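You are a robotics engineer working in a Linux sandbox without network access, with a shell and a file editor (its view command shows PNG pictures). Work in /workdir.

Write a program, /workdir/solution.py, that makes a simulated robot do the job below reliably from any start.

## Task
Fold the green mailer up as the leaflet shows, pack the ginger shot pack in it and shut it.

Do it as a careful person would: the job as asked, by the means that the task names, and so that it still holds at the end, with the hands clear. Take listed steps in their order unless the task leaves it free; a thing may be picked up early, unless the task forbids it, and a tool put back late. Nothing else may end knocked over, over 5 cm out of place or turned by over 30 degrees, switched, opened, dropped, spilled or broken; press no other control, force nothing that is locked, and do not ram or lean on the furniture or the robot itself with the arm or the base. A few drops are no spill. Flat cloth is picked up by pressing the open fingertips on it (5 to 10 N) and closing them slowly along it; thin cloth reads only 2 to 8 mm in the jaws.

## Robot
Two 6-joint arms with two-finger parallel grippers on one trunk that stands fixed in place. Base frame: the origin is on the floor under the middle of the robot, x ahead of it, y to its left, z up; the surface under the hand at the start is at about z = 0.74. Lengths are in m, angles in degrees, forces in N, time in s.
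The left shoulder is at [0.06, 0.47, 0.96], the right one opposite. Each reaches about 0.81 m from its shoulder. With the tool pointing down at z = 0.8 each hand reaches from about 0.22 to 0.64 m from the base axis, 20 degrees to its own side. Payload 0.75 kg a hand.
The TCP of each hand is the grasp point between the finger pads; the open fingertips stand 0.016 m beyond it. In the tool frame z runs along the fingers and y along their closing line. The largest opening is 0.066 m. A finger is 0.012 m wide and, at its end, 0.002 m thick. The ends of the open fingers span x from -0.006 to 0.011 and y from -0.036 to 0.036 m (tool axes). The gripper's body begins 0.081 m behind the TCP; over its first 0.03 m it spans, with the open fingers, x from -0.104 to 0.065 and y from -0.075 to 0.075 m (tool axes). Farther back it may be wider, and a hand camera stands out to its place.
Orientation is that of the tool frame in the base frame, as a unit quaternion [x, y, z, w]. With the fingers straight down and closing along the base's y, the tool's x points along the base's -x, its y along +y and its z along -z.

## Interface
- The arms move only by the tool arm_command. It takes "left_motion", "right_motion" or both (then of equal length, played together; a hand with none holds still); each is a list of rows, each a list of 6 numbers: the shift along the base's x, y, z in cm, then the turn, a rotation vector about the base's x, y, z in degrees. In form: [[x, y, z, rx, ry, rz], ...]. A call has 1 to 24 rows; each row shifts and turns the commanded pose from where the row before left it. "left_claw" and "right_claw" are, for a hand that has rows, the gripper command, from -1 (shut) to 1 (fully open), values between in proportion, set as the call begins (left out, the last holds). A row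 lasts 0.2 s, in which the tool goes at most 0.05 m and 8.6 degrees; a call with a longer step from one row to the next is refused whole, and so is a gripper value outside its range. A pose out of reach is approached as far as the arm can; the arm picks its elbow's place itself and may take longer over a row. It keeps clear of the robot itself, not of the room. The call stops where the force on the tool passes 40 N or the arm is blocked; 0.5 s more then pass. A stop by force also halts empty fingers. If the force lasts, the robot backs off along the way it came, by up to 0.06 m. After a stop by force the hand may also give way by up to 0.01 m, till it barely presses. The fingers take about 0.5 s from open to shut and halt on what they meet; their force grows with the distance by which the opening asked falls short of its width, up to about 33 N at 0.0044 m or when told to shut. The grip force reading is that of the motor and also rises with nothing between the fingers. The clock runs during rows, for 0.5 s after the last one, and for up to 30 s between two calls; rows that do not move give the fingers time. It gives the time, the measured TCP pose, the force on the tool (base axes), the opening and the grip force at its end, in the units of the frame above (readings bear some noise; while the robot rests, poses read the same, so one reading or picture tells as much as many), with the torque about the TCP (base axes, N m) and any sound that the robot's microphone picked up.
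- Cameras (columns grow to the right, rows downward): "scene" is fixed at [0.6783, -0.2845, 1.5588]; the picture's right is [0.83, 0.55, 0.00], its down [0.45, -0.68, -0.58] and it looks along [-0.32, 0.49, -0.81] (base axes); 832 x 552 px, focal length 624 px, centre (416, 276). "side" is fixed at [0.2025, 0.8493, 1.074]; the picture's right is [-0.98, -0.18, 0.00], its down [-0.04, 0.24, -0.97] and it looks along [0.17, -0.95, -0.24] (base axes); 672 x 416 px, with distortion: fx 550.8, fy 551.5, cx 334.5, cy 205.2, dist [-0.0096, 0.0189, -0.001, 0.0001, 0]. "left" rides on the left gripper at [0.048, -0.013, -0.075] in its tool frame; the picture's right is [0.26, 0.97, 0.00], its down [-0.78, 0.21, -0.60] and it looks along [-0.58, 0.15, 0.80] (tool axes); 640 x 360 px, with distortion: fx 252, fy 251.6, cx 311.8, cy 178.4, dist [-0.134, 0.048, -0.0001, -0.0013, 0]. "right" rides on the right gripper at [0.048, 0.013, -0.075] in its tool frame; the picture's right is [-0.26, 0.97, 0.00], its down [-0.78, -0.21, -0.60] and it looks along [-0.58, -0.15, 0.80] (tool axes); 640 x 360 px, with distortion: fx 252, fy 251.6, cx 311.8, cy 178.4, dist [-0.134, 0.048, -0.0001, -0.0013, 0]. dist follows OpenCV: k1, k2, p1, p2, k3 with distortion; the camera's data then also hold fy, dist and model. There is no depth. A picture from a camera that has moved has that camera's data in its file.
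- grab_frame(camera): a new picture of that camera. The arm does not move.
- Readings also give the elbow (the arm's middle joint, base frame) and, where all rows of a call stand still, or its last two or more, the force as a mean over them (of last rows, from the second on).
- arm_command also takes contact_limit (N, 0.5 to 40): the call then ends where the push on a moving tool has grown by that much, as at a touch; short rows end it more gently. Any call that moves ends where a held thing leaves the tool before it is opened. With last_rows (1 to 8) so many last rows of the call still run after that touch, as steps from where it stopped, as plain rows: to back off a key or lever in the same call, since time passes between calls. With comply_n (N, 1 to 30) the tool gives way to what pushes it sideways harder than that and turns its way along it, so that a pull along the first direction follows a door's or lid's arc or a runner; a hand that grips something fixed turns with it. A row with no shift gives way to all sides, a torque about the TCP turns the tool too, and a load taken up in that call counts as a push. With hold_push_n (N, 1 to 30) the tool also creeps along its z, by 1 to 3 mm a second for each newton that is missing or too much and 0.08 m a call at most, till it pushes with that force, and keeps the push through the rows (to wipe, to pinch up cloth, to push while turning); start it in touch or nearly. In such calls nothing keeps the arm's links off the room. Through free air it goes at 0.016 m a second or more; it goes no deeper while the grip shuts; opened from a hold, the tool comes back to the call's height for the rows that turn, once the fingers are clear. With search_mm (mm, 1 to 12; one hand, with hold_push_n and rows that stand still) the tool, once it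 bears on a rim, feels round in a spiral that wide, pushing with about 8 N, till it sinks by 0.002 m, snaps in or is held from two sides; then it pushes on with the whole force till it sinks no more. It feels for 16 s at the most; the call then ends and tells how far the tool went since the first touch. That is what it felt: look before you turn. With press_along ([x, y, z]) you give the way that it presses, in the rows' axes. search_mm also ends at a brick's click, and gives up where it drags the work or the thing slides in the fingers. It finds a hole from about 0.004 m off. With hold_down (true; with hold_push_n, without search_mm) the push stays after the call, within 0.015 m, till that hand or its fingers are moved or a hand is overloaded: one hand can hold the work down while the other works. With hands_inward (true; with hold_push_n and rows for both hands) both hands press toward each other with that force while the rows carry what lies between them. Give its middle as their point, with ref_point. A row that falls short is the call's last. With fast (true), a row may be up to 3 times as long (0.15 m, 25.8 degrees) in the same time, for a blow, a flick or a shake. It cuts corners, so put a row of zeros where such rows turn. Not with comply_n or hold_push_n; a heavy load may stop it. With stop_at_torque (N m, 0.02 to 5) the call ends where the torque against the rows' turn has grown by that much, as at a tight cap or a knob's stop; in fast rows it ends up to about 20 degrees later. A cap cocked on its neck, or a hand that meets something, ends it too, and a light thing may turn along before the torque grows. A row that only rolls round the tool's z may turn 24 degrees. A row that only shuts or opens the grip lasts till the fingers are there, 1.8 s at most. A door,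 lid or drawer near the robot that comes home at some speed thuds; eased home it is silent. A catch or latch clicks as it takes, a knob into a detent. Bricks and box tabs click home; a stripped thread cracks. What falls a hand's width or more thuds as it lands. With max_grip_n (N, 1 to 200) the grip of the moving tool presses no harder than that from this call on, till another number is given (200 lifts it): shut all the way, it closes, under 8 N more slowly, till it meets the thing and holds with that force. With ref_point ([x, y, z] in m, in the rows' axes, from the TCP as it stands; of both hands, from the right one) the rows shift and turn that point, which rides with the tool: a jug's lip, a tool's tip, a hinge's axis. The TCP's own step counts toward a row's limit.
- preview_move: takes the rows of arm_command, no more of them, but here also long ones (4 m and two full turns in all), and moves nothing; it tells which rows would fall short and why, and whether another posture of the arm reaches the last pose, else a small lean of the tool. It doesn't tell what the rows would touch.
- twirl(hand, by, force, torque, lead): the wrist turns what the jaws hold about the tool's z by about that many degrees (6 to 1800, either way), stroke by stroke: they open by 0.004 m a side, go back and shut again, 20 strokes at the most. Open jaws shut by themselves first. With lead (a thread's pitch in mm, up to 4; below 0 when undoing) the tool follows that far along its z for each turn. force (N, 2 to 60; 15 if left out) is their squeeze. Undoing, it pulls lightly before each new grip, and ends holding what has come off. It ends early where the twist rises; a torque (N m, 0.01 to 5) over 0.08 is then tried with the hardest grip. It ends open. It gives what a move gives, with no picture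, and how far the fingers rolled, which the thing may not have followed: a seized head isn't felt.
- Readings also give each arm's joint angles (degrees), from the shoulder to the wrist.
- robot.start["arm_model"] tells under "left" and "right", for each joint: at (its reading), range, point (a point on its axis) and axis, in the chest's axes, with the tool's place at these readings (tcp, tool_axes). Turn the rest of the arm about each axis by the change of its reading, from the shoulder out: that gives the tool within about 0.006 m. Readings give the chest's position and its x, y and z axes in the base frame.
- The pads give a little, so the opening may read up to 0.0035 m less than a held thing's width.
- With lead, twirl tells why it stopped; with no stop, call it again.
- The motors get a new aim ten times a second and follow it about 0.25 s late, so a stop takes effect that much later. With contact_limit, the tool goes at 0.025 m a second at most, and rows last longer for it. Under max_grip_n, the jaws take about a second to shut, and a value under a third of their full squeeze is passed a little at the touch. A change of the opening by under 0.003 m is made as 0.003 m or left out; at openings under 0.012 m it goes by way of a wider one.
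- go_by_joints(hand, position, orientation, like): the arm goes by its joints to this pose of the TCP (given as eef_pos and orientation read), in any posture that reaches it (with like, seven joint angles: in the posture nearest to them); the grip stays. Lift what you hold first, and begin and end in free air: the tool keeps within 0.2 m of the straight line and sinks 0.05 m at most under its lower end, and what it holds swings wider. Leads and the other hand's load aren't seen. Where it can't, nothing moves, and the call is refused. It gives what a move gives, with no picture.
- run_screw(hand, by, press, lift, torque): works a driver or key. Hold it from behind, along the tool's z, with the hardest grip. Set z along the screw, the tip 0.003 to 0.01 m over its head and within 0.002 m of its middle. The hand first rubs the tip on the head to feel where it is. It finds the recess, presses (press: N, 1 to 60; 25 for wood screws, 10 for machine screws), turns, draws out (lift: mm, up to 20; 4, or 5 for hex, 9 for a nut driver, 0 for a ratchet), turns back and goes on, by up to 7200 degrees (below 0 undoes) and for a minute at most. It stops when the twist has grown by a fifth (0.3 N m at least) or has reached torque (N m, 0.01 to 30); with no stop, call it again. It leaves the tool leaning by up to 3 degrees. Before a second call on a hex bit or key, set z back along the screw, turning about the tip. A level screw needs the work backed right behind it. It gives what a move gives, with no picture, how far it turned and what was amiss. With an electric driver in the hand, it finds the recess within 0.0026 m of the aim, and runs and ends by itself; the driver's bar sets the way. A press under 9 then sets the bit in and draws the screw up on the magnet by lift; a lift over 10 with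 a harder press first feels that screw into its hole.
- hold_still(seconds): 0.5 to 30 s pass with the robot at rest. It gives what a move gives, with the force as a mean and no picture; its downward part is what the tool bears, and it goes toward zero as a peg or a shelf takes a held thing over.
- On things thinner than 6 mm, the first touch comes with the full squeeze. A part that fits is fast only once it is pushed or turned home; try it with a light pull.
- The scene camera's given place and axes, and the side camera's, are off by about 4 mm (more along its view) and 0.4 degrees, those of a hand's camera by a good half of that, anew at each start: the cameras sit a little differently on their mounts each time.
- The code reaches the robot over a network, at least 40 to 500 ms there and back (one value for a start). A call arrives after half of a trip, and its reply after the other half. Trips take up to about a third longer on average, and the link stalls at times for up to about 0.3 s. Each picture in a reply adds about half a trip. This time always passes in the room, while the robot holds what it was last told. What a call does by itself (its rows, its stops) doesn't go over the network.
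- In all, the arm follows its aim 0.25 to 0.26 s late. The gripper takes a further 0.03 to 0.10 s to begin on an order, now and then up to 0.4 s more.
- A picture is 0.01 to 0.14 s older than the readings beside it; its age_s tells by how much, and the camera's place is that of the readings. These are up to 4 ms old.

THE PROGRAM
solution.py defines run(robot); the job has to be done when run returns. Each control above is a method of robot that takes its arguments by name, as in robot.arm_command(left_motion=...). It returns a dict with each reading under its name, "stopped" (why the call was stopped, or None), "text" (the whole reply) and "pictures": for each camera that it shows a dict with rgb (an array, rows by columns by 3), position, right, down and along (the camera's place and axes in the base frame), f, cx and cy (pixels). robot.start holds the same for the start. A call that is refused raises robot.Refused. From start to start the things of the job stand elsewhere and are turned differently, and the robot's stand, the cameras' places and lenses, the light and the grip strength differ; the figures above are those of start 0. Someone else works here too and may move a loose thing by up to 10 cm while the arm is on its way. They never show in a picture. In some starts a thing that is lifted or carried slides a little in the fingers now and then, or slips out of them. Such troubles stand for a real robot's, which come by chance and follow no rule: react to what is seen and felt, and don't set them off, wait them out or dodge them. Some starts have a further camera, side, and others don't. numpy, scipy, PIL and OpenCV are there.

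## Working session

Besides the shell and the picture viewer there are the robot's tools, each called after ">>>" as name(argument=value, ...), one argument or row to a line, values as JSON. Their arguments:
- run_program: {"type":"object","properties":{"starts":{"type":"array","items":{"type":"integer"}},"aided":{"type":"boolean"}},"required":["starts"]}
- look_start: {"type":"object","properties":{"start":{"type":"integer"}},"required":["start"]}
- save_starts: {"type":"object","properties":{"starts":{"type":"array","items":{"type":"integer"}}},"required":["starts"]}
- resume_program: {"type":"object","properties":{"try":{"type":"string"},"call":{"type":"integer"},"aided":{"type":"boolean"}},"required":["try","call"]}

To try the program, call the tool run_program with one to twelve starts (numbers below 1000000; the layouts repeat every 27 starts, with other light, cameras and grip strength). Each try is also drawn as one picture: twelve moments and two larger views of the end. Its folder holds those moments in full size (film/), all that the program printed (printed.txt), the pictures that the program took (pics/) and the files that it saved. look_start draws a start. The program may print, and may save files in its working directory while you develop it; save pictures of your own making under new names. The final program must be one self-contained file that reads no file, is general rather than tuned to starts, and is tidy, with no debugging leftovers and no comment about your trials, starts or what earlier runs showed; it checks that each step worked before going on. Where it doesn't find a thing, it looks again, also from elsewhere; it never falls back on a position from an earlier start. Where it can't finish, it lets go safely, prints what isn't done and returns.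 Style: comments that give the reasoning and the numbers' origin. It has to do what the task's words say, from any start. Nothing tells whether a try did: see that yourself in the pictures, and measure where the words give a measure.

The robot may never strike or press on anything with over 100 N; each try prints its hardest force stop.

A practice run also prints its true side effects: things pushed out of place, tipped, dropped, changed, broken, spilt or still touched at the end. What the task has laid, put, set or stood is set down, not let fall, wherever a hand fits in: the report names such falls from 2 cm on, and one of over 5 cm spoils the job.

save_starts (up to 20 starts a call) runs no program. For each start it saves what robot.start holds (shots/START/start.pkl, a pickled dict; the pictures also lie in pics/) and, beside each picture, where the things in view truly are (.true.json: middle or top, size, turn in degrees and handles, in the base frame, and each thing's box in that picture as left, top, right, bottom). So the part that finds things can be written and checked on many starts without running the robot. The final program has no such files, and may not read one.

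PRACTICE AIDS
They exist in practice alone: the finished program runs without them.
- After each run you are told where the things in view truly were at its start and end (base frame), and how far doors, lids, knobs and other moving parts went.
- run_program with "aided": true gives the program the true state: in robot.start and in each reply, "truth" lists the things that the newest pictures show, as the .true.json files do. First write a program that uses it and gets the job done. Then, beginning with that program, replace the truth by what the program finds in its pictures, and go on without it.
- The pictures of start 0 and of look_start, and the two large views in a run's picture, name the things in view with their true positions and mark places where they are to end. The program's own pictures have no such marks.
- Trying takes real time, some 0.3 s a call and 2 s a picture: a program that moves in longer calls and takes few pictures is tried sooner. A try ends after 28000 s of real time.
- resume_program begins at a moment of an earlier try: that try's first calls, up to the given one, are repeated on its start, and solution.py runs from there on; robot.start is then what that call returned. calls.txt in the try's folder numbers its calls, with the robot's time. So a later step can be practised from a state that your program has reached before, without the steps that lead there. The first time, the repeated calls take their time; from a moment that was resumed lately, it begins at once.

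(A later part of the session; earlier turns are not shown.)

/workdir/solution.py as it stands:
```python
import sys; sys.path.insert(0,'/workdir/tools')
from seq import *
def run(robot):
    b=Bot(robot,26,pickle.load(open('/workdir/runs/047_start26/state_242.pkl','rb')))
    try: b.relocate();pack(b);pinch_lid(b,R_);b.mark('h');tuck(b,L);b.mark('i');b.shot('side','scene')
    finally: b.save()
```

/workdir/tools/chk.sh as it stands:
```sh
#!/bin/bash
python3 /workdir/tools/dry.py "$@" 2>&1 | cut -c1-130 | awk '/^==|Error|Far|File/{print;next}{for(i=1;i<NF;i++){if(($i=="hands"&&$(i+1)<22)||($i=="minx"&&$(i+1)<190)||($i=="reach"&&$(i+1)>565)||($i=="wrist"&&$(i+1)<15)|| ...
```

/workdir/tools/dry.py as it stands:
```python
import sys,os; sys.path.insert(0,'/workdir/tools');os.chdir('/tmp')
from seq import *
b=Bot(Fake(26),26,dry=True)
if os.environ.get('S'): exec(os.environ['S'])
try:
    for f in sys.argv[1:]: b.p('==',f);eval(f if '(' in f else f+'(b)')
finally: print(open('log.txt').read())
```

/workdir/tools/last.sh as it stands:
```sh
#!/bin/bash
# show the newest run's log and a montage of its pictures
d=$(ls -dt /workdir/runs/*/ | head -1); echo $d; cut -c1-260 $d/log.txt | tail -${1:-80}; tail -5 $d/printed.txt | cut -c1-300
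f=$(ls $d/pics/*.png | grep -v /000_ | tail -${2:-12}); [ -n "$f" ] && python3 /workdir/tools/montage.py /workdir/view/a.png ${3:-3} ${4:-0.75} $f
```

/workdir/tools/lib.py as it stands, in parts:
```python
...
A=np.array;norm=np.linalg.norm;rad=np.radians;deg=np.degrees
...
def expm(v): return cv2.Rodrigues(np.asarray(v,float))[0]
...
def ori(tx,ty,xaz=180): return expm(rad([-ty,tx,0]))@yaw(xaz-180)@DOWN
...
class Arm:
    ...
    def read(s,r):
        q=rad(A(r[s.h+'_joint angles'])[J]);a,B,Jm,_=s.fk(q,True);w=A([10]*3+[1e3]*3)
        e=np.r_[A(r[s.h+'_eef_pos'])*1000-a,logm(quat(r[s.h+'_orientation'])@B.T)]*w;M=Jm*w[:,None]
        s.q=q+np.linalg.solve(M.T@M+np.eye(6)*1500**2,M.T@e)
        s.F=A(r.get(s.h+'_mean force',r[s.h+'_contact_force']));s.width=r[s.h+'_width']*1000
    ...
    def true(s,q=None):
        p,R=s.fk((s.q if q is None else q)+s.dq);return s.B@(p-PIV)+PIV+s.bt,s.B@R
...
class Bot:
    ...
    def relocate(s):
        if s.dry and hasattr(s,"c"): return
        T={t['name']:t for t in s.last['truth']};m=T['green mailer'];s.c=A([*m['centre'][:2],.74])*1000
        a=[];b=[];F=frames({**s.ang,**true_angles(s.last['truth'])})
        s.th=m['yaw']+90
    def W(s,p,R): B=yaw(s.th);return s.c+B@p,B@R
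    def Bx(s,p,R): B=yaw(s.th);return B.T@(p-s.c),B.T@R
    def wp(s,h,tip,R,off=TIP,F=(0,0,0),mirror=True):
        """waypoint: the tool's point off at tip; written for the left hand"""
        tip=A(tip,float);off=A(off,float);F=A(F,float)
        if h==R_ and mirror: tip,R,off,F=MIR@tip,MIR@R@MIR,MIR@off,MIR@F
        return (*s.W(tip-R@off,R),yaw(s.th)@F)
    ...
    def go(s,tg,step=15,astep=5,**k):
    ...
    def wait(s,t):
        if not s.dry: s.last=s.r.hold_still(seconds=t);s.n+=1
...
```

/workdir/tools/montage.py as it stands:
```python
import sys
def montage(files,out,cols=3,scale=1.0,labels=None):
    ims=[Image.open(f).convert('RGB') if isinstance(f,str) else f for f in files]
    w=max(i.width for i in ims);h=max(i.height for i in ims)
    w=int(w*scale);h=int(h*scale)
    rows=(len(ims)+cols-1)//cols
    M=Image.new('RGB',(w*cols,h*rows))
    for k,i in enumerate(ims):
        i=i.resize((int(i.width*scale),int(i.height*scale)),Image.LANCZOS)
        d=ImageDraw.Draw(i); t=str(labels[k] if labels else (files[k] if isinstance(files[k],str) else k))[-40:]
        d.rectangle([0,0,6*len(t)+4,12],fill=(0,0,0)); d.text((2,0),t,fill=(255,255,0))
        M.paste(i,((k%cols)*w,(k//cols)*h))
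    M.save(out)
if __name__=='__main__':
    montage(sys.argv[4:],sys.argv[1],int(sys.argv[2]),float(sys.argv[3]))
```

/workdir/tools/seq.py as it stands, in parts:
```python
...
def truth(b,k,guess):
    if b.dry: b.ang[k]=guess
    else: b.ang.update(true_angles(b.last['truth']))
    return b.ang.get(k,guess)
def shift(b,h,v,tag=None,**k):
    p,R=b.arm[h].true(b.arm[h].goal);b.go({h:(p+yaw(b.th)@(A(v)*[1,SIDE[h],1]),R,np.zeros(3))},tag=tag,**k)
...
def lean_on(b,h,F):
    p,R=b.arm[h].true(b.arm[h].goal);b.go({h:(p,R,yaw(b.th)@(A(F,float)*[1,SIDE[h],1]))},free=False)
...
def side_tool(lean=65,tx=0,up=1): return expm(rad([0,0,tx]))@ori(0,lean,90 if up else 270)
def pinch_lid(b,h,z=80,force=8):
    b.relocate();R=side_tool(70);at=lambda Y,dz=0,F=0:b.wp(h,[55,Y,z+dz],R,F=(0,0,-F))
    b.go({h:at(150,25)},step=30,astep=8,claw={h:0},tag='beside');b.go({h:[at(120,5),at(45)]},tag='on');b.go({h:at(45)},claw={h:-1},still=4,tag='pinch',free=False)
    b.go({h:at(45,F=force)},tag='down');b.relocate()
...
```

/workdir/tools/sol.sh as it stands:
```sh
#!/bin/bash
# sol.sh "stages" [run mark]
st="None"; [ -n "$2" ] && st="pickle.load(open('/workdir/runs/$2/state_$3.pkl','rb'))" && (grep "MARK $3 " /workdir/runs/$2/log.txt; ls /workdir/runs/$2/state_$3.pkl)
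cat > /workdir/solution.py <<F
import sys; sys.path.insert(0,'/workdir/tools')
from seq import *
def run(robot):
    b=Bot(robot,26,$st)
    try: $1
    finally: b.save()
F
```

```bash
cd /workdir; python3 - <<'E'
p='/workdir/tools/seq.py'
s=open(p).read()
s=s[:s.index("def pinch_lid(")]
s+='''def pinch_lid(b,h,z=126,force=6):
    b.relocate();R=side_tool(88);at=lambda Y,dz=0,F=0:b.wp(h,[55,Y,z+dz],R,F=(0,0,-F))
    b.go({h:at(150,5)},step=30,astep=8,claw={h:0},tag='beside');b.go({h:[at(120),at(45)]},tag='on');b.go({h:at(45)},claw={h:-1},still=4,tag='pinch',free=False)
    b.go({h:at(45,F=force)},tag='down');b.relocate()
def tuck(b,h,Y=0,dwell=(2,4,8,16)):
    o=OTHER[h];R=ori(0,22,90);sg=1 if R[0,1]<0 else -1;H=A([55.5,Y,151])
    at=lambda w,X,z,F=(0,0),tx=0:b.wp(h,H+[X,0,z],ori(tx,22,90),[3,sg*w/2,16],F=(F[0],0,F[1]));w=38
    p,Rw,F=at(w,22,27,tx=-12);b.go({h:[b.wp(h,[40,190,180],ori(-5,15,110)),(p+[0,110*SIDE[h],5],Rw,F)]},step=30,astep=8,claw={h:w/33-1},tag='over');b.go({h:at(w,22,27,tx=-12)},tag='behind')
    for t,X,z,F,tx in((20,-10,29,(-3,0),-12),(45,-26,27,(-3,-2),-12),(65,-35,14,(-1,-3),-8),(90,-33,0,(0,-4),-3),(105,-31,-8,(0,-4),0)):
        b.ang['tuck']=t;b.go({h:at(w,X,z,F,tx)},step=6,tag=t,free=False)
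    b.go({o:b.wp(o,[55,45,126],side_tool(88))},claw={o:16/33-1},still=2);b.go({o:b.wp(o,[55,52,80],side_tool(72))},tag='lower');b.go({o:b.wp(o,[55,52,80],side_tool(72))},claw={o:-1},still=3)
    for t in dwell:
        b.ang['tuck']=140;b.go({h:[at(30,-26,-12,(0,-3)),at(30,-25,-30,(0,-2))]},claw={h:30/33-1},step=6,tag='bite',free=False)
        b.ang['tuck']=175;b.go({h:at(0,-1.5,-30)},claw={h:-1},still=3,tag='shut',free=False)
        b.wait(t);b.go({h:at(0,-10,-30)},claw={h:1},still=3,tag='open',free=False);b.go({h:at(0,-10,15)},tag='up');b.ang['tuck']=105
'''
open(p,'w').write(s)
E
Q="pinch_lid(b,R_);b.mark('h');tuck(b,L);b.mark('i');b.shot('side','scene')"; IFS=';' read -ra AR <<< "$Q"; S="$(cat /tmp/S2);b.goq({L:b.wp(L,[-20,260,130],ori(0,10,130)),R_:b.wp(R_,[-16,150,100],ori(-15,0,90))})" tools/chk.sh "${AR[@]}";  tools/sol.sh "$Q" 048_start26 g
```

```text
== pinch_lid(b,R_)
on r 9 table 69 hands 277 reach 426 wrist 73 minx 379 l:tuck 131 r:wingR 5 117 73 -149
== b.mark('h')
== tuck(b,L)
None r 2 table 69 hands 82 reach 426 wrist 73 minx 379 l:lid* 19 r:wingR 5 117 73 -149
lower r 4 table 50 hands 83 reach 426 wrist 58 minx 336 l:lid* 19 r:wingR 4 108 58 -144
== b.mark('i')
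== b.shot('side','scene')
MARK g call 253
/workdir/runs/048_start26/state_g.pkl
```

>>> resume_program(
  try="048_start26",
  call=253,
  aided=true,
)

```text
start 26: the program ran to its end; ended at 733 s after 36 calls; force stops 0; side effects: gift lid is still touched; picture: runs/049_start26/film.png
truly, at the start (base frame, m): green mailer middle [0.358, 0.054, 0.741], turned -93.0 degrees; ginger shot pack middle [0.537, -0.212, 0.758], turned 97.0 degrees; green mailer inside top [0.362, 0.054, 0.743], turned -93.0 degrees; kale wad middle [0.481, -0.35, 0.764], turned -85.0 degrees; pineapple cube middle [0.41, -0.375, 0.764], turned -111.0 degrees; green mailer right inner wall middle [0.35, -0.112, 0.741], turned to 0.0 degrees (shut 90.0, open 0.0); green mailer right wall top middle [0.351, -0.085, 0.741], turned to 0.0 degrees (shut 90.0, open 0.0); kale wad middle [0.477, -0.407, 0.764], turned -98.0 degrees; pineapple cube middle [0.405, -0.435, 0.764], turned -97.0 degrees; green mailer right back ear middle [0.428, -0.057, 0.741], turned to 0.0 degrees (shut 90.0, open 0.0); green mailer right outer wall middle [0.353, -0.058, 0.741], turned to 0.0 degrees (shut 90.0, open 0.0); green mailer front wall middle [0.282, 0.058, 0.741], turned to 0.0 degrees (shut 90.0, open 0.0); small chopping board middle [0.445, -0.435, 0.746], turned -90.0 degrees; green mailer left front ear middle [0.288, 0.165, 0.741], turned to -0.0 degrees (shut 90.0, open 0.0); green mailer right lid wing middle [0.506, -0.047, 0.741], turned to 0.0 degrees (shut 90.0, open 0.0); green mailer right front ear middle [0.278, -0.05, 0.741], turned to -0.0 degrees (shut 90.0, open 0.0)
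truly, at the end (base frame, m): green mailer middle [0.369, 0.013, 0.745], turned -90.0 degrees; ginger shot pack middle [0.37, 0.017, 0.764], turned 85.0 degrees; green mailer inside top [0.373, 0.013, 0.746], turned -90.0 degrees; green mailer right lid wing middle [0.417, -0.081, 0.848], turned to 0.7 degrees (shut 90.0, open 0.0); green mailer tuck flap middle [0.396, 0.013, 0.892], turned to 104.0 degrees (shut 90.0, open 0.0); green mailer right wall top middle [0.366, -0.072, 0.794], turned to 81.5 degrees (shut 90.0, open 0.0); green mailer lid middle [0.417, 0.013, 0.846], turned to -1.7 degrees (shut 90.0, open 0.0); green mailer right back ear middle [0.397, -0.072, 0.77], turned to 89.4 degrees (shut 90.0, open 0.0); green mailer right inner wall middle [0.367, -0.069, 0.771], turned to 97.6 degrees (shut 90.0, open 0.0); green mailer right outer wall middle [0.367, -0.076, 0.769], turned to 89.5 degrees (shut 90.0, open 0.0); green mailer back wall middle [0.42, 0.013, 0.772], turned to 90.0 degrees (shut 90.0, open 0.0); green mailer left lid wing middle [0.417, 0.107, 0.847], turned to 1.3 degrees (shut 90.0, open 0.0); green mailer front wall middle [0.315, 0.013, 0.766], turned to 89.7 degrees (shut 90.0, open 0.0); green mailer left wall top middle [0.366, 0.098, 0.793], turned to 82.1 degrees (shut 90.0, open 0.0); green mailer left back ear middle [0.398, 0.098, 0.768], turned to 89.4 degrees (shut 90.0, open 0.0); green mailer left inner wall middle [0.368, 0.094, 0.77], turned to 97.0 degrees (shut 90.0, open 0.0)
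truly, parts that move: green mailer right inner wall turns from 90 (shut) to 0 (open) degrees: 0 at the start, 0 to 97.6 on the way, 97.6 at the end; green mailer right wall top turns from 90 (shut) to 0 (open) degrees: 0 at the start, 0 to 81.5 on the way, 81.5 at the end; green mailer right back ear turns from 90 (shut) to 0 (open) degrees: 0 at the start, 0 to 89.4 on the way, 89.4 at the end; green mailer right outer wall turns from 90 (shut) to 0 (open) degrees: 0 at the start, 0 to 89.5 on the way, 89.5 at the end; green mailer front wall turns from 90 (shut) to 0 (open) degrees: 0 at the start, 0 to 90.3 on the way, 89.7 at the end; green mailer left front ear turns from 90 (shut) to 0 (open) degrees: -0 at the start, -0 to -0 on the way, -0 at the end; green mailer right lid wing turns from 90 (shut) to 0 (open) degrees: 0 at the start, 0 to 0.7 on the way, 0.7 at the end; green mailer right front ear turns from 90 (shut) to 0 (open) degrees: -0 at the start, -0 to 89.4 on the way, 89.4 at the end
```

```bash
cd /workdir; tools/last.sh 60 0 2>&1 | cut -c1-130| tail -62; python3 tools/crop.py - 1.3 2 side scene
```

```text
/workdir/runs/049_start26/
254 beside r(51,149,130) e(-4.0,-0.8,-1.5) F(-3,-0,2) w33/0 | 0,0,1 0 0 front=90 back=90 outerL=89 topL=82 bearR=89 fearR=89 outer
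255 on r(57,46,126) e(2.1,0.9,-0.2) F(-2,-2,2) w33/0 | 0,0,1 0 0 
256 pinch r(57,45,126) e(1.8,-0.2,-0.5) F(-1,-2,3) w2/29 | 3,0,1 0 0 
257 down r(57,45,125) e(2.0,-0.2,-0.6) F(0,-4,8) w2/29 | 3,0,1 0 0 
MARK h call 257
258 over l(97,111,186) e(1.0,0.6,-0.8) F(-3,2,0) w38/0 | 0,0,1 0 0 
259 behind l(97,1,183) e(1.2,0.6,1.3) F(-4,5,-2) w38/0 | 0,0,1 0 0 
260 20 l(67,3,181) e(3.3,2.6,-2.4) F(10,-5,-1) w37/0 | 1,2,1 1 0 lid=3 tuck=14
261 45 l(53,4,176) e(4.8,3.4,-5.6) F(11,-5,-1) w37/0 | 1,2,1 2 0 tuck=30
262 65 l(48,5,173) e(8.3,4.1,5.4) F(5,0,6) w37/0 | 1,3,1 2 0 lid=5 tuck=36
263 90 l(46,2,159) e(4.4,1.8,6.6) F(-2,6,6) w38/0 | 1,3,1 2 0 lid=3 tuck=78
264 105 l(47,2,149) e(3.2,1.8,5.8) F(-3,7,6) w38/0 | 1,3,1 2 0 tuck=106
266 lower r(55,51,82) e(-0.1,-0.6,1.5) F(-1,-1,-2) w16/0 | 1,3,1 2 0 tuck=107
268 bite l(44,-1,122) e(-1.8,-0.5,1.1) F(-1,2,4) w30/0 | 6,4,1 0 0 lid=0 tuck=142
269 shut l(53,-0,121) e(-1.4,-0.2,-0.4) F(-5,6,1) w6/29 | 6,4,1 0 0 tuck=172
271 open l(45,0,121) e(-0.4,0.1,0.5) F(4,-5,-0) w66/0 | 6,4,2 0 0 tuck=100
272 up l(45,-1,167) e(-0.4,-0.9,1.2) F(-0,0,-2) w66/0 | 6,4,2 0 0 
273 bite l(44,0,118) e(-1.4,0.3,-3.2) F(-1,-1,2) w30/0 | 6,4,2 0 1 tuck=143
274 shut l(52,1,117) e(-2.2,0.6,-4.0) F(-5,5,0) w7/29 | 6,4,2 0 1 tuck=172
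276 open l(45,-0,120) e(-0.9,-0.0,-1.0) F(4,-5,-1) w66/0 | 7,4,3 0 1 tuck=104
277 up l(45,-0,165) e(-0.6,-0.3,-0.8) F(-1,-0,-2) w66/0 | 7,4,3 0 1 
278 bite l(43,1,119) e(-2.1,1.1,-2.1) F(-0,-0,2) w30/0 | 7,4,3 0 1 tuck=142
279 shut l(52,1,118) e(-2.1,1.2,-3.4) F(-5,5,1) w7/29 | 7,4,3 0 1 tuck=172
281 open l(44,1,121) e(-1.4,1.5,-0.5) F(4,-5,-1) w66/0 | 8,4,3 0 2 tuck=104
282 up l(45,-0,166) e(-0.2,-0.2,-0.1) F(1,0,-2) w66/0 | 8,4,4 0 2 
283 bite l(43,-0,118) e(-2.9,-0.4,-2.8) F(-0,-1,3) w30/0 | 8,4,4 0 2 tuck=140
284 shut l(52,0,118) e(-2.0,0.3,-2.8) F(-4,5,0) w7/29 | 8,5,4 0 3 lid=-2 tuck=172
286 open l(45,1,121) e(-0.8,0.6,0.2) F(5,-5,-1) w66/0 | 10,5,5 0 3 tuck=104
287 up l(46,-0,167) e(0.5,-0.1,0.5) F(1,-1,-3) w66/0 | 10,5,5 0 3 
MARK i call 287
['349_side.png', '350_scene.png']
```

```bash
cd /workdir; cat >> tools/seq.py <<'E'
def wing(b,h,z=110):
    R=side_tool(85);sg=1 if R[0,1]<0 else -1;H=A([55.5,77.2,z]);n='wing'+LET[h];w=36
    at=lambda w,X,Y,F=(0,0):b.wp(h,H+[X,Y,0],R,[3,sg*w/2,16],F=(*F,0))
    b.go({h:at(w,18,65)},step=30,astep=8,claw={h:w/33-1},tag='beside');b.go({h:at(w,18,25)},tag='behind')
    for t,X,Y,F in((20,-10,27,(-2,0)),(45,-26,24,(-2,-1)),(65,-33,12,(-1,-2)),(90,-30,0,(0,-3)),(105,-28,-8,(0,-3))):
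        b.ang[n]=t;b.go({h:at(w,X,Y,F)},step=6,tag=t,free=False)
    b.ang[n]=140;b.go({h:[at(27,-23,-12,(0,-2)),at(27,-22,-29,(0,-1))]},claw={h:27/33-1},step=6,tag='bite',free=False)
    b.ang[n]=172;b.go({h:at(0,-1.5,-29)},claw={h:-1},still=3,tag='shut',free=False)
def let_go(b,h,w=30,out=75):
    p,R=b.arm[h].true(b.arm[h].goal);b.go({h:(p,R,np.zeros(3))},claw={h:w/33-1},still=2);shift(b,h,(0,out,5),'out')
def lidM(a): return expm([0,-rad(a),0])
LH=A([52.5,0,49.5])
def roll_lid(b,hs,a1=52,a2=32):
    P={h:b.Bx(*b.arm[h].true(b.arm[h].goal)) for h in hs};Hn=LH+[1.5,0,0]
    at=lambda h,a:(*b.W(Hn+lidM(a)@(P[h][0]-Hn),lidM(a)@P[h][1]),-UP*2)
    b.ang['lid']=a1;b.go({h:[at(h,a) for a in np.linspace(0,a1,9)[1:]] for h in hs},tag='rolled',free=False);b.wait(4)
    b.ang['lid']=a2;b.go({h:[at(h,a) for a in np.linspace(a1,a2,4)[1:]] for h in hs},tag='back',free=False)
def stop(b,h,Y=20):
    R=ori(5,50,180);at=lambda X,Y,z,F=0:b.wp(h,[X,Y,z],R,F=(-F,0,0))
    b.go({h:[b.wp(h,[70,170,90],ori(0,65,130)),at(85,110,50)]},step=25,astep=8,claw={h:-1});b.go({h:[at(85,Y,25),at(66,Y,25)]},tag='stop')
def shut(b,h,Y=10):
    w=32
    def at(a,lift=0,out=0,F=(0,0)):
        M=lidM(a);R=M@ori(np.interp(a,[30,55],[30,41]),0,90);R=expm([-rad(10),0,0])@R;sg=1 if R[0,1]<0 else -1
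        return b.wp(h,LH+M@A([1.5+lift,Y,72+out]),R,[3,-sg*w/2,16],F=M@A([-F[0],0,-F[1]]))
    a0=truth(b,'lid',30)
    b.go({h:[b.wp(h,[10,170,170],ori(0,45,90)),at(a0,10,50)]},step=25,astep=8,claw={h:w/33-1},tag='over');b.go({h:at(a0,5,12)},tag='near')
    for a,out,F in((45,10,(2,0)),(55,4,(2,1)),(61,0,(2,3)),(67,0,(2,3)),(73,0,(2,3))):
        b.ang['lid']=a;b.go({h:at(a,0,out,F)},step=5,tag=a,free=False)
    R=ori(-20,10,90);sg=1 if R[0,1]<0 else -1
    def on(a,s,F=0,lift=0,w=66): return b.wp(h,LH+lidM(a)@A([1.5+lift,Y,s]),R,[3,-sg*w/2,16],F=(0,0,-F))
    b.go({h:on(75,78,2,w=50)},claw={h:50/33-1},tag='wide',free=False)
    for a,F in((82,3),(88,5),(91,12)): b.ang['lid']=a;b.go({h:on(a,85,F,w=50)},step=4,tag=a,free=False,still=3)
    b.wait(5);b.go({h:on(88,85,0,10,w=50)},tag='ease');b.go({h:on(88,85,0,70,w=50)},tag='off')
E
Q="b.relocate();lean_on(b,R_,(0,0,-8));b.go({L:b.wp(L,[60,150,170],ori(0,45,90))},step=25,astep=8);wing(b,L);let_go(b,R_);wing(b,R_);b.wait(4);b.mark('j');roll_lid(b,[L,R_]);let_go(b,L);let_go(b,R_);b.mark('k');b.relocate();stop(b,R_);shut(b,L);b.shot('side','scene')"; IFS=';' read -ra AR <<< "$Q"; S="$(cat /tmp/S2);b.ang['tuck']=104;b.c[0]=363;b.goq({L:b.wp(L,[45,0,166],ori(0,22,90)),R_:b.wp(R_,[55,52,80],side_tool(72))})" tools/chk.sh "${AR[@]}";  tools/sol.sh "$Q" 049_start26 277
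```

```text
None l r 51 table 49 hands 23 reach 606 wrist 37 minx 247 l:tuck* 0 r:wingR 1 11 116 -32 107 58 -142
== b.relocate()
== lean_on(b,R_,(0,0,-8))
None r 2 table 50 hands 102 reach 431 wrist 58 minx 343 l:lid* 46 r:wingR 4 107 58 -142
== b.go({L:b.wp(L,[60,150,170],ori(0,45,90))},step=25,astep=8)
  File "/workdir/tools/dry.py", line 6, in <module>
  File "<string>", line 1, in <module>
  File "/workdir/tools/lib.py", line 116, in go
    if (q<a.lim[:,0]+.04).any() or (q>a.lim[:,1]-.04).any() or norm(a.true(q)[0]-p)>1: raise Far(f'{h} {i} {deg(q)} {p}')
lib.Far: left 0 [ 46.2  92.8 -48.5  14.9 118.1 -31.3] [409.7  33.3 922.2]
/workdir/runs/049_start26/state_277.pkl
```

```bash
cd /workdir; cat > tools/prep.sh <<'E'
#!/bin/bash
# prep.sh "stages" run mark : dry-run from the saved state, then write solution.py
IFS=';' read -ra AR <<< "$1"
S="b.n,b.arm,b.c,b.th,b.ang=pickle.load(open('/workdir/runs/$2/state_$3.pkl','rb'))" /workdir/tools/chk.sh "${AR[@]}" | grep -v "^== b\.\(mark\|shot\|wait\|reloc\)"
/workdir/tools/sol.sh "$1" $2 $3
E
chmod +x tools/prep.sh
Q="b.relocate();lean_on(b,R_,(0,0,-8));b.go({L:b.wp(L,[60,150,170],ori(0,45,90))},step=25,astep=8);wing(b,L);let_go(b,R_);wing(b,R_);b.wait(4);b.mark('j');roll_lid(b,[L,R_]);let_go(b,L);let_go(b,R_);b.mark('k');b.relocate();stop(b,R_);shut(b,L);b.shot('side','scene')"; tools/prep.sh "$Q" 049_start26 277
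```

```text
== lean_on(b,R_,(0,0,-8))
None r 2 table 50 hands 102 reach 424 wrist 58 minx 337 l:lid* 44 r:wingR 2 109 58 -144
== b.go({L:b.wp(L,[60,150,170],ori(0,45,90))},step=25,astep=8)
None l 7 table 190 hands 123 reach 522 wrist 51 minx 999 l:tuck* 44 r:wingR 2 51 53 -98
== wing(b,L)
beside l 6 table 58 hands 255 reach 420 wrist 54 minx 373 l:wingL* 60 r:wingR 2 96 79 -147
behind l 3 table 58 hands 216 reach 433 wrist 76 minx 373 l:wingL* 20 r:wingR 2 100 76 -146
20 l 5 table 58 hands 216 reach 427 wrist 76 minx 345 l:wingL* 21 r:wingR 2 102 76 -151
45 l 3 table 58 hands 215 reach 402 wrist 76 minx 329 l:wingL* 26 r:wingR 2 104 76 -153
65 l 3 table 58 hands 203 reach 392 wrist 76 minx 322 l:wingL* 30 r:wingR 2 106 76 -153
90 l 3 table 58 hands 191 reach 399 wrist 75 minx 323 l:wingL* 30 r:wingR 2 107 75 -152
105 l 2 table 58 hands 183 reach 404 wrist 74 minx 326 l:lid* 25 r:wingR 2 107 74 -152
bite l 4 table 58 hands 162 reach 416 wrist 72 minx 328 l:lid* 5 r:wingR 2 109 72 -151
shut l 1 table 58 hands 162 reach 422 wrist 72 minx 336 l:lid* 4 r:wingR 2 108 72 -150
== let_go(b,R_)
None r 2 table 50 hands 162 reach 424 wrist 58 minx 337 l:lid* 4 r:wingR 2 109 58 -144
out r 6 table 51 hands 174 reach 418 wrist 59 minx 337 l:lid* 4 r:wingR 5 103 64 -148
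== wing(b,R_)
== roll_lid(b,[L,R_])
  File "/workdir/tools/dry.py", line 6, in <module>
  File "<string>", line 1, in <module>
  File "/workdir/tools/seq.py", line 227, in roll_lid
  File "/workdir/tools/lib.py", line 116, in go
    if (q<a.lim[:,0]+.04).any() or (q>a.lim[:,1]-.04).any() or norm(a.true(q)[0]-p)>1: raise Far(f'{h} {i} {deg(q)} {p}')
lib.Far: left 2 [  32.6   44.1  108.8  113.4   72.3 -174.1] [391.3  71.9 850.7]
/workdir/runs/049_start26/state_277.pkl
```

```bash
cd /workdir; sed -i 's/    R=side_tool(85);sg=1/    R=side_tool(74,up=0);sg=1/' tools/seq.py; sed -i "s/b.wp(h,\[70,170,90\],ori(0,65,130))/b.wp(h,[70,170,100],ori(0,60,220))/; s/b.wp(h,\[10,170,170\],ori(0,45,90))/b.wp(h,[10,190,150],ori(0,50,180)),b.wp(h,[0,120,180],ori(0,25,110))/" tools/seq.py
Q="b.relocate();lean_on(b,R_,(0,0,-8));b.go({L:[b.wp(L,[60,150,170],ori(0,35,130)),b.wp(L,[70,170,140],ori(0,60,220))]},step=25,astep=8);wing(b,L);let_go(b,R_,out=95);b.go({R_:b.wp(R_,[70,170,120],ori(0,65,180))},step=25,astep=8);wing(b,R_);b.wait(4);b.mark('j');roll_lid(b,[L,R_]);let_go(b,L);let_go(b,R_);b.mark('k');b.relocate();stop(b,R_);shut(b,L);b.shot('side','scene')"; tools/prep.sh "$Q" 049_start26 277 | grep -v "wingR [0-9] "
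```

```text
== lean_on(b,R_,(0,0,-8))
== b.go({L:[b.wp(L,[60,150,170],ori(0,35,130)),b.wp(L,[70,170,140],ori(0,60,220))]},step=25,astep=8)
== wing(b,L)
== let_go(b,R_,out=95)
== b.go({R_:b.wp(R_,[70,170,120],ori(0,65,180))},step=25,astep=8)
== wing(b,R_)
== roll_lid(b,[L,R_])
== let_go(b,L)
== let_go(b,R_)
== stop(b,R_)
== shut(b,L)
/workdir/runs/049_start26/state_277.pkl
```

>>> resume_program(
  try="049_start26",
  call=277,
  aided=true,
)

```text
start 26: the program ran to its end; ended at 804 s after 50 calls; force stops 0; side effects: gift front is still touched; gift right side is still touched; gift left side is still touched; picture: runs/050_start26/film.png
truly, at the start (base frame, m): green mailer middle [0.358, 0.054, 0.741], turned -93.0 degrees; ginger shot pack middle [0.537, -0.212, 0.758], turned 97.0 degrees; green mailer inside top [0.362, 0.054, 0.743], turned -93.0 degrees; kale wad middle [0.481, -0.35, 0.764], turned -85.0 degrees; pineapple cube middle [0.41, -0.375, 0.764], turned -111.0 degrees; green mailer right inner wall middle [0.35, -0.112, 0.741], turned to 0.0 degrees (shut 90.0, open 0.0); green mailer right wall top middle [0.351, -0.085, 0.741], turned to 0.0 degrees (shut 90.0, open 0.0); kale wad middle [0.477, -0.407, 0.764], turned -98.0 degrees; pineapple cube middle [0.405, -0.435, 0.764], turned -97.0 degrees; green mailer right back ear middle [0.428, -0.057, 0.741], turned to 0.0 degrees (shut 90.0, open 0.0); green mailer right outer wall middle [0.353, -0.058, 0.741], turned to 0.0 degrees (shut 90.0, open 0.0); green mailer front wall middle [0.282, 0.058, 0.741], turned to 0.0 degrees (shut 90.0, open 0.0); small chopping board middle [0.445, -0.435, 0.746], turned -90.0 degrees; green mailer left front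 ear middle [0.288, 0.165, 0.741], turned to -0.0 degrees (shut 90.0, open 0.0); green mailer right lid wing middle [0.506, -0.047, 0.741], turned to 0.0 degrees (shut 90.0, open 0.0); green mailer right front ear middle [0.278, -0.05, 0.741], turned to -0.0 degrees (shut 90.0, open 0.0)
truly, at the end (base frame, m): green mailer middle [0.229, 0.035, 0.741], turned -90.0 degrees; ginger shot pack middle [0.235, 0.037, 0.761], turned 85.0 degrees; green mailer inside top [0.233, 0.035, 0.743], turned -90.0 degrees; green mailer tuck flap middle [0.219, 0.035, 0.869], turned to 103.4 degrees (shut 90.0, open 0.0); green mailer lid middle [0.257, 0.035, 0.836], turned to 23.7 degrees (shut 90.0, open 0.0); green mailer back wall middle [0.28, 0.035, 0.766], turned to 90.9 degrees (shut 90.0, open 0.0); green mailer right lid wing middle [0.26, -0.059, 0.839], turned to -11.3 degrees (shut 90.0, open 0.0); green mailer right wall top middle [0.228, -0.051, 0.79], turned to 81.5 degrees (shut 90.0, open 0.0); green mailer front wall middle [0.176, 0.035, 0.764], turned to 90.1 degrees (shut 90.0, open 0.0); green mailer left lid wing middle [0.255, 0.129, 0.836], turned to 7.2 degrees (shut 90.0, open 0.0); green mailer right inner wall middle [0.228, -0.047, 0.767], turned to 97.6 degrees (shut 90.0, open 0.0); green mailer right outer wall middle [0.228, -0.054, 0.765], turned to 89.5 degrees (shut 90.0, open 0.0); green mailer left wall top middle [0.228, 0.12, 0.789], turned to 90.0 degrees (shut 90.0, open 0.0); green mailer left outer wall middle [0.228, 0.123, 0.765], turned to 89.4 degrees (shut 90.0, open 0.0); kale wad middle [0.481, -0.35, 0.764], turned -85.0 degrees; pineapple cube middle [0.41, -0.375, 0.764], turned -111.0 degrees
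truly, parts that move: green mailer right inner wall turns from 90 (shut) to 0 (open) degrees: 0 at the start, 0 to 97.6 on the way, 97.6 at the end; green mailer right wall top turns from 90 (shut) to 0 (open) degrees: 0 at the start, 0 to 81.5 on the way, 81.5 at the end; green mailer right back ear turns from 90 (shut) to 0 (open) degrees: 0 at the start, 0 to 0 on the way, 0 at the end; green mailer right outer wall turns from 90 (shut) to 0 (open) degrees: 0 at the start, 0 to 89.5 on the way, 89.5 at the end; green mailer front wall turns from 90 (shut) to 0 (open) degrees: 0 at the start, 0 to 90.1 on the way, 90.1 at the end; green mailer left front ear turns from 90 (shut) to 0 (open) degrees: -0 at the start, -0 to 89.5 on the way, 89.4 at the end; green mailer right lid wing turns from 90 (shut) to 0 (open) degrees: 0 at the start, -24 to 3.2 on the way, -11.3 at the end; green mailer right front ear turns from 90 (shut) to 0 (open) degrees: -0 at the start, -0 to -0 on the way, -0 at the end
```

```bash
cd /workdir; tools/last.sh 60 0 2>&1 | sed -E 's/ F\([^)]*\)//g' | cut -c1-150| tail -62; python3 tools/crop.py - 1.3 2 side scene
```

```text
/workdir/runs/050_start26/
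280 beside l(92,143,110) e(0.5,0.5,-0.4) w36/0 | -2,0,2 -1 0 front=90 back=90 tuck=104 bearL=89 fearL=89 outerL=90 topL=82 innerL=97 innerR=98
281 behind l(92,102,110) e(0.1,-0.2,0.3) w36/0 | -2,0,1 -1 0 
282 20 l(63,103,109) e(-0.9,-0.7,-0.5) w36/0 | -5,-1,1 1 0 wingL=12
283 45 l(48,102,109) e(0.2,0.8,-0.8) w36/0 | -10,-3,1 4 0 wingL=20
284 65 l(45,93,110) e(4.0,3.9,-0.1) w36/0 | -13,-6,1 6 0 
285 90 l(48,79,112) e(4.6,2.1,1.7) w36/0 | -14,-7,1 8 0 
286 105 l(52,76,111) e(6.7,7.2,1.5) w36/0 | -12,-9,1 7 0 
287 bite l(68,69,111) e(20.6,21.1,1.4) w26/0 | 0,-13,4 3 2 lid=2 wingL=27
288 shut l(60,54,110) e(6.1,5.9,-0.4) w0/20 | -4,-5,1 1 0 lid=0
290 out r(47,151,84) e(-0.7,-0.1,-0.6) w30/0 | -6,-4,1 2 0 lid=2 wingL=17
292 beside r(91,142,110) e(-0.4,-0.2,-0.2) w36/0 | -6,-4,1 2 0 
293 behind r(92,102,108) e(0.0,-0.1,-1.7) w36/0 | -6,-4,1 2 0 
294 20 r(63,104,109) e(-0.4,0.2,-0.6) w36/0 | -11,-4,1 -1 0 wingL=14 wingR=3
295 45 r(44,100,110) e(-3.1,-1.0,-0.3) w36/0 | -21,0,1 -6 0 
296 65 r(38,88,110) e(-2.3,-0.8,-0.1) w36/0 | -26,2,1 -9 0 
297 90 r(42,75,111) e(-1.5,-2.1,1.5) w36/0 | -27,3,1 -9 0 
298 105 r(44,67,111) e(-1.6,-1.9,0.9) w36/0 | -27,3,1 -9 0 
299 bite r(46,49,112) e(-1.1,0.8,1.7) w27/0 | -27,3,1 -9 0 wingR=1
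300 shut r(53,49,111) e(-0.6,1.2,0.7) w0/23 | -27,3,1 -9 0 
MARK j call 301
302 rolled l(6,49,85) e(-0.5,0.6,-2.1) w0/21 r(6,49,87) e(-0.5,0.9,0.1) w0/22 | -89,-3,1 -2 0 
304 back l(20,49,97) e(-1.7,1.3,-3.9) w0/21 r(20,50,97) e(-2.0,2.0,-3.7) w0/23 | -89,-3,1 -2 0 
306 out l(21,123,107) e(-0.5,0.3,0.8) w30/0 | -89,-3,1 -2 0 
308 out r(22,123,107) e(0.2,0.3,0.7) w30/0 | -89,-3,1 -2 0 
MARK k call 308
310 stop r(68,21,25) e(1.6,0.5,0.2) w0/22 | -9,31,1 3 0 
312 over l(50,12,178) e(1.4,0.8,-1.4) w33/0 | -9,31,1 3 0 
313 near l(46,11,150) e(1.8,-0.7,9.1) w33/0 | -9,31,1 3 0 
314 45 l(-19,7,108) e(1.4,-2.8,2.0) w31/3 | -31,26,1 15 0 lid=24 tuck=138 wingR=-11
315 55 l(-22,6,96) e(2.2,-2.9,5.2) w31/4 | -31,26,1 15 0 lid=32 tuck=144 topL=84 innerL=95 wingL=10 wingR=-21
316 61 l(-19,7,86) e(5.7,-1.9,5.8) w31/4 | -31,26,1 15 0 lid=34 tuck=146 wingL=7 wingR=-24
317 67 l(-23,6,78) e(4.8,-2.8,5.7) w32/5 | -31,26,1 15 0 lid=42 topL=87 innerL=92 wingL=4 wingR=-9
318 73 l(-26,5,71) e(3.7,-3.2,6.9) w32/4 | -31,26,1 15 0 lid=51 topL=90 innerL=89 wingL=-1 wingR=-14
319 wide l(-39,5,72) e(6.7,-4.1,8.9) w51/6 | -40,24,1 9 0 lid=42 tuck=119 wingL=6 wingR=-11
  NOTE 320 left hand out of reach, approached as far as the arm can row 1 (row 1: the arm would meet the robot's body; short by 0.008 m and 1.0 degree
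320 82 l(-40,5,71) e(15.3,-4.3,16.9) w51/6 | -40,24,1 9 0 
  NOTE 321 left hand out of reach, approached as far as the arm can row 2 (row 2: the arm would meet the robot's body; short by 0.004 m and 0.0 degree
321 88 l(-40,5,71) e(16.2,-4.4,25.8) w51/5 | -40,24,1 9 0 
  NOTE 322 left hand out of reach, approached as far as the arm can row 1 (row 1: the arm would meet the robot's body; short by 0.004 m and 0.0 degree
322 91 l(-40,5,71) e(16.2,-4.4,30.2) w51/6 | -40,24,1 9 0 
STOP 324 stopped in row 4 (left hand): the held thing left the tool; the commanded pose is now the measured one
325 off l(-54,11,111) e(-0.6,1.8,-4.6) w49/0 | -49,24,1 2 1 lid=24 tuck=103
['390_side.png', '391_scene.png']
```

```bash
cd /workdir; python3 - <<'E'
p='/workdir/tools/seq.py'
s=open(p).read()
s=s.replace("def wing(b,h,z=110):\n    R=side_tool(74,up=0)","def wing(b,h,z=105):\n    R=side_tool(80)")
s=s[:s.index("def lidM(")]
s+='''def lidM(a): return expm([0,-rad(a),0])
LH=A([52.5,0,49.5])
def top_hold(b,h,Y=0,force=15):
    R=ori(0,22,90);sg=1 if R[0,1]<0 else -1;H=A([55.5,Y,151]);at=lambda w,X,z,F=0:b.wp(h,H+[X,0,z],R,[3,sg*w/2,16],F=(0,0,-F))
    b.go({h:[b.wp(h,[45,170,170],ori(0,40,90)),at(34,-28,25)]},step=25,astep=8,claw={h:34/33-1},tag='over');b.go({h:at(34,-28,-10,3)},step=8,tag='on')
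    b.go({h:[at(30,-26,-12,3),at(30,-25,-30,2)]},claw={h:30/33-1},step=6,tag='bite',free=False);b.go({h:at(0,-1.5,-30)},claw={h:-1},still=3,tag='shut',free=False);lean_on(b,h,(0,0,-force))
def stop(b,h,Y=20):
    R=ori(5,50,140);at=lambda X,Y,z,F=0:b.wp(h,[X,Y,z],R,F=(-F,0,0))
    b.go({h:[b.wp(h,[90,170,90],ori(0,65,110)),at(90,130,50)]},step=25,astep=8,claw={h:-1});b.go({h:[at(90,Y,25),at(66,Y,25)]},tag='stop')
def shut(b,h,Y=0):
    p0,R0=b.Bx(*b.arm[h].true(b.arm[h].goal));Hn=LH+[1,0,0];at=lambda a:(*b.W(Hn+lidM(a)@(p0-Hn),lidM(a)@R0),-UP*3)
    b.ang['lid']=45;b.go({h:[at(a) for a in np.linspace(0,45,7)]},tag='rolled',free=False);b.wait(3)
    sg=1 if R0[0,1]*SIDE[h]<0 else -1
    def on(a,w,lean,s=72,F=(0,0),lift=0):
        M=lidM(a);return b.wp(h,LH+M@A([1.5+lift,Y,s]),expm([0,-rad(lean),0])@ori(0,15,90),[3,-sg*w/2,16],F=M@A([-F[0],0,-F[1]]))
    for a,w,lean,s,F in((47,22,35,72,(1,0)),(52,30,22,73,(2,1)),(60,32,19,73,(2,2)),(66,32,25,72,(2,3)),(73,32,32,72,(2,3))):
        b.ang['lid']=a;b.go({h:on(a,w,lean,s,F)},step=5,claw={h:w/33-1},tag=a,free=False)
    b.go({h:on(75,45,15,78,(2,0))},claw={h:45/33-1},tag='wide',free=False)
    for a,F in((82,3),(88,5),(91,12)): b.ang['lid']=a;b.go({h:on(a,45,5,85,(F,0))},step=4,tag=a,free=False,still=3)
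    b.wait(5);b.go({h:on(88,45,5,85,lift=10)},tag='ease');b.go({h:on(88,45,5,85,lift=70)},tag='off')
'''
open(p,'w').write(s)
E
Q="b.relocate();lean_on(b,L,(0,0,-15));let_go(b,R_,out=95);b.relocate();wing(b,R_);b.wait(5);let_go(b,R_,50);b.mark('j');let_go(b,L,60,0);shift(b,L,(-8,15,45));b.go({L:b.wp(L,[60,170,170],ori(0,40,90))},step=25,astep=8);b.relocate();top_hold(b,R_);b.relocate();wing(b,L);b.wait(5);let_go(b,L,50);b.mark('k');b.relocate();stop(b,L);shut(b,R_);b.shot('side','scene')"; tools/prep.sh "$Q" 049_start26 274 | grep -v "\(wing[RL]\|tuck\|lid\)\** [0-9] "
```

```text
== lean_on(b,L,(0,0,-15))
== let_go(b,R_,out=95)
== wing(b,R_)
== let_go(b,R_,50)
== let_go(b,L,60,0)
== shift(b,L,(-8,15,45))
== b.go({L:b.wp(L,[60,170,170],ori(0,40,90))},step=25,astep=8)
== top_hold(b,R_)
== wing(b,L)
== let_go(b,L,50)
== stop(b,L)
== shut(b,R_)
/workdir/runs/049_start26/state_274.pkl
```

>>> resume_program(
  try="049_start26",
  call=274,
  aided=true,
)

```text
start 26: the program ran to its end; ended at 801 s after 54 calls; force stops 0; side effects: gift flap is still touched; picture: runs/051_start26/film.png
truly, at the start (base frame, m): green mailer middle [0.358, 0.054, 0.741], turned -93.0 degrees; ginger shot pack middle [0.537, -0.212, 0.758], turned 97.0 degrees; green mailer inside top [0.362, 0.054, 0.743], turned -93.0 degrees; kale wad middle [0.481, -0.35, 0.764], turned -85.0 degrees; pineapple cube middle [0.41, -0.375, 0.764], turned -111.0 degrees; green mailer right inner wall middle [0.35, -0.112, 0.741], turned to 0.0 degrees (shut 90.0, open 0.0); green mailer right wall top middle [0.351, -0.085, 0.741], turned to 0.0 degrees (shut 90.0, open 0.0); kale wad middle [0.477, -0.407, 0.764], turned -98.0 degrees; pineapple cube middle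 [0.405, -0.435, 0.764], turned -97.0 degrees; green mailer right back ear middle [0.428, -0.057, 0.741], turned to 0.0 degrees (shut 90.0, open 0.0); green mailer right outer wall middle [0.353, -0.058, 0.741], turned to 0.0 degrees (shut 90.0, open 0.0); green mailer front wall middle [0.282, 0.058, 0.741], turned to 0.0 degrees (shut 90.0, open 0.0); small chopping board middle [0.445, -0.435, 0.746], turned -90.0 degrees; green mailer left front ear middle [0.288, 0.165, 0.741], turned to -0.0 degrees (shut 90.0, open 0.0); green mailer right lid wing middle [0.506, -0.047, 0.741], turned to 0.0 degrees (shut 90.0, open 0.0); green mailer right front ear middle [0.278, -0.05, 0.741], turned to -0.0 degrees (shut 90.0, open 0.0)
truly, at the end (base frame, m): green mailer middle [0.314, 0.017, 0.742], turned -92.0 degrees; ginger shot pack middle [0.326, 0.021, 0.761], turned 85.0 degrees; green mailer inside top [0.318, 0.017, 0.743], turned -92.0 degrees; green mailer tuck flap middle [0.333, 0.016, 0.888], turned to 88.6 degrees (shut 90.0, open 0.0); green mailer lid middle [0.36, 0.015, 0.84], turned to 8.3 degrees (shut 90.0, open 0.0); green mailer right lid wing middle [0.341, -0.068, 0.839], turned to 66.3 degrees (shut 90.0, open 0.0); green mailer left lid wing middle [0.347, 0.098, 0.839], turned to 72.9 degrees (shut 90.0, open 0.0); green mailer back wall middle [0.367, 0.015, 0.766], turned to 89.6 degrees (shut 90.0, open 0.0); green mailer right wall top middle [0.311, -0.068, 0.789], turned to 94.7 degrees (shut 90.0, open 0.0); green mailer left wall top middle [0.318, 0.102, 0.789], turned to 94.9 degrees (shut 90.0, open 0.0); green mailer front wall middle [0.261, 0.019, 0.766], turned to 89.8 degrees (shut 90.0, open 0.0); green mailer right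 inner wall middle [0.311, -0.064, 0.766], turned to 84.4 degrees (shut 90.0, open 0.0); green mailer left inner wall middle [0.317, 0.099, 0.766], turned to 84.2 degrees (shut 90.0, open 0.0); green mailer left outer wall middle [0.318, 0.106, 0.766], turned to 89.4 degrees (shut 90.0, open 0.0); leaflet middle [0.801, 0.088, 0.873], turned -109.0 degrees; kale wad middle [0.481, -0.35, 0.764], turned -85.0 degrees
truly, parts that move: green mailer right inner wall turns from 90 (shut) to 0 (open) degrees: 0 at the start, 0 to 97.6 on the way, 84.4 at the end; green mailer right wall top turns from 90 (shut) to 0 (open) degrees: 0 at the start, 0 to 94.7 on the way, 94.7 at the end; green mailer right back ear turns from 90 (shut) to 0 (open) degrees: 0 at the start, 0 to 0 on the way, 0 at the end; green mailer right outer wall turns from 90 (shut) to 0 (open) degrees: 0 at the start, 0 to 0 on the way, 0 at the end; green mailer front wall turns from 90 (shut) to 0 (open) degrees: 0 at the start, 0 to 89.8 on the way, 89.8 at the end; green mailer left front ear turns from 90 (shut) to 0 (open) degrees: -0 at the start, -0 to 89.4 on the way, 89.4 at the end; green mailer right lid wing turns from 90 (shut) to 0 (open) degrees: 0 at the start, 0 to 125.8 on the way, 66.3 at the end; green mailer right front ear turns from 90 (shut) to 0 (open) degrees: -0 at the start, -0 to -0 on the way, -0 at the end
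```

```bash
cd /workdir; tools/last.sh 70 0 2>&1 | sed -E 's/ F\([^)]*\)//g' | cut -c1-150| tail -72; python3 tools/crop.py - 1.3 2 side scene
```

```text
/workdir/runs/051_start26/
277 out r(48,152,86) e(-1.1,0.6,0.6) w30/0 | -1,1,1 0 0 front=90 back=90 tuck=172 bearL=89 fearL=89 outerL=90 topL=82 innerL=97 innerR=98
278 beside r(90,143,103) e(-1.3,0.9,-2.0) w36/0 | 0,0,1 0 0 
279 behind r(93,102,105) e(1.1,0.2,-0.1) w36/0 | 0,0,1 0 0 
280 20 r(65,104,105) e(1.2,-0.1,0.2) w35/0 | 0,0,1 0 0 wingR=16
281 45 r(49,101,106) e(1.5,0.1,0.9) w35/0 | 0,1,1 -1 0 wingR=42
282 65 r(41,89,106) e(0.1,0.0,0.8) w36/0 | 0,1,1 -1 0 wingR=71
283 90 r(39,74,105) e(-4.1,-3.0,0.4) w36/1 | 0,1,1 -1 0 wingR=101
284 105 r(42,66,106) e(-3.3,-2.9,0.6) w36/0 | 0,1,1 -1 0 wingR=119
285 bite r(53,57,105) e(5.7,8.5,0.1) w28/2 | 5,8,6 1 5 lid=7 wingR=125
286 shut r(55,54,105) e(0.5,5.3,-0.1) w21/29 | 7,11,6 1 5 
289 out r(53,120,111) e(-0.9,-3.3,1.1) w50/0 | 8,9,1 0 0 lid=2 wingR=74
MARK j call 289
291 out l(49,-6,128) e(0.4,-1.1,1.8) w60/0 | 8,9,1 0 0 lid=0 tuck=100
294 over r(46,-0,177) e(1.7,-0.1,1.1) w34/0 | 0,0,1 0 0 tuck=96
295 on r(43,0,141) e(-1.0,0.2,-0.2) w34/1 | 0,0,1 0 0 lid=2 tuck=123
296 bite r(44,-1,122) e(-1.3,-1.2,1.4) w30/0 | 0,0,1 0 0 lid=-0 tuck=146
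297 shut r(54,-0,122) e(0.4,-0.1,1.2) w6/29 | 9,-1,1 1 0 lid=3 tuck=172
299 beside l(91,142,107) e(-0.7,-0.6,1.5) w36/0 | 0,0,1 0 0 
300 behind l(91,104,105) e(-0.0,1.5,-0.1) w36/0 | 0,0,1 0 0 
301 20 l(64,103,103) e(0.7,-1.3,-1.8) w36/0 | -1,0,1 0 0 wingL=16
302 45 l(49,100,104) e(1.1,-0.7,-1.0) w35/0 | -1,-1,1 0 0 wingL=42
303 65 l(40,88,103) e(-0.1,-1.2,-1.7) w36/0 | -1,-1,1 0 0 wingL=72
304 90 l(40,74,104) e(-3.6,-3.1,-1.5) w36/1 | -1,-1,1 0 0 wingL=102
305 105 l(43,66,104) e(-2.9,-3.2,-1.4) w36/1 | -1,-1,1 0 0 wingL=120
306 bite l(53,56,103) e(5.6,8.1,-1.9) w28/1 | 8,-7,3 -1 1 lid=5 wingL=130
307 shut l(54,52,103) e(0.2,4.2,-2.2) w19/29 | 12,-11,2 -1 1 
310 out l(55,121,109) e(0.6,-1.9,-1.4) w50/0 | 12,-10,1 -1 0 lid=3 wingL=77
MARK k call 310
312 stop l(77,30,25) e(11.2,9.6,-0.5) w0/20 | -14,8,1 4 0 
313 rolled r(-3,-16,109) e(8.5,-5.1,23.6) w10/29 | -11,14,2 2 1 lid=34 topL=96 innerL=84 innerR=84
315 47 r(-5,-5,104) e(3.1,-4.7,11.0) w23/2 | -15,7,2 1 0 lid=28 tuck=154 wingL=75 wingR=71
316 52 r(-13,-3,98) e(4.6,-2.7,7.5) w31/3 | -17,5,2 1 0 lid=31 tuck=139
317 60 r(-14,-3,97) e(10.8,-2.7,14.9) w31/4 | -17,5,1 1 0 
318 66 r(-13,-3,93) e(14.2,-3.0,19.4) w31/4 | -17,5,2 1 0 wingR=68
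319 73 r(-11,-3,90) e(18.0,-3.3,26.3) w32/7 | -17,5,2 1 0 tuck=133
320 wide r(-31,-4,84) e(13.3,-4.4,18.3) w46/9 | -39,8,1 -1 0 lid=26 tuck=104 wingL=73
STOP 321 stopped in row 5 (right hand): the held thing left the tool; the commanded pose is now the measured one
322 88 r(-48,-2,64) e(6.6,-2.3,11.7) w45/5 | -72,8,2 -1 0 lid=18 tuck=124
323 91 r(-48,-2,63) e(6.4,-2.3,15.8) w46/3 | -73,8,2 0 0 lid=20
325 ease r(-53,1,65) e(1.2,0.8,2.7) w45/1 | -78,7,1 -2 0 lid=16 tuck=122
326 off r(-55,1,115) e(-2.8,1.0,-7.0) w45/0 | -79,6,2 -2 0 lid=8 tuck=89
['391_side.png', '392_scene.png']
```

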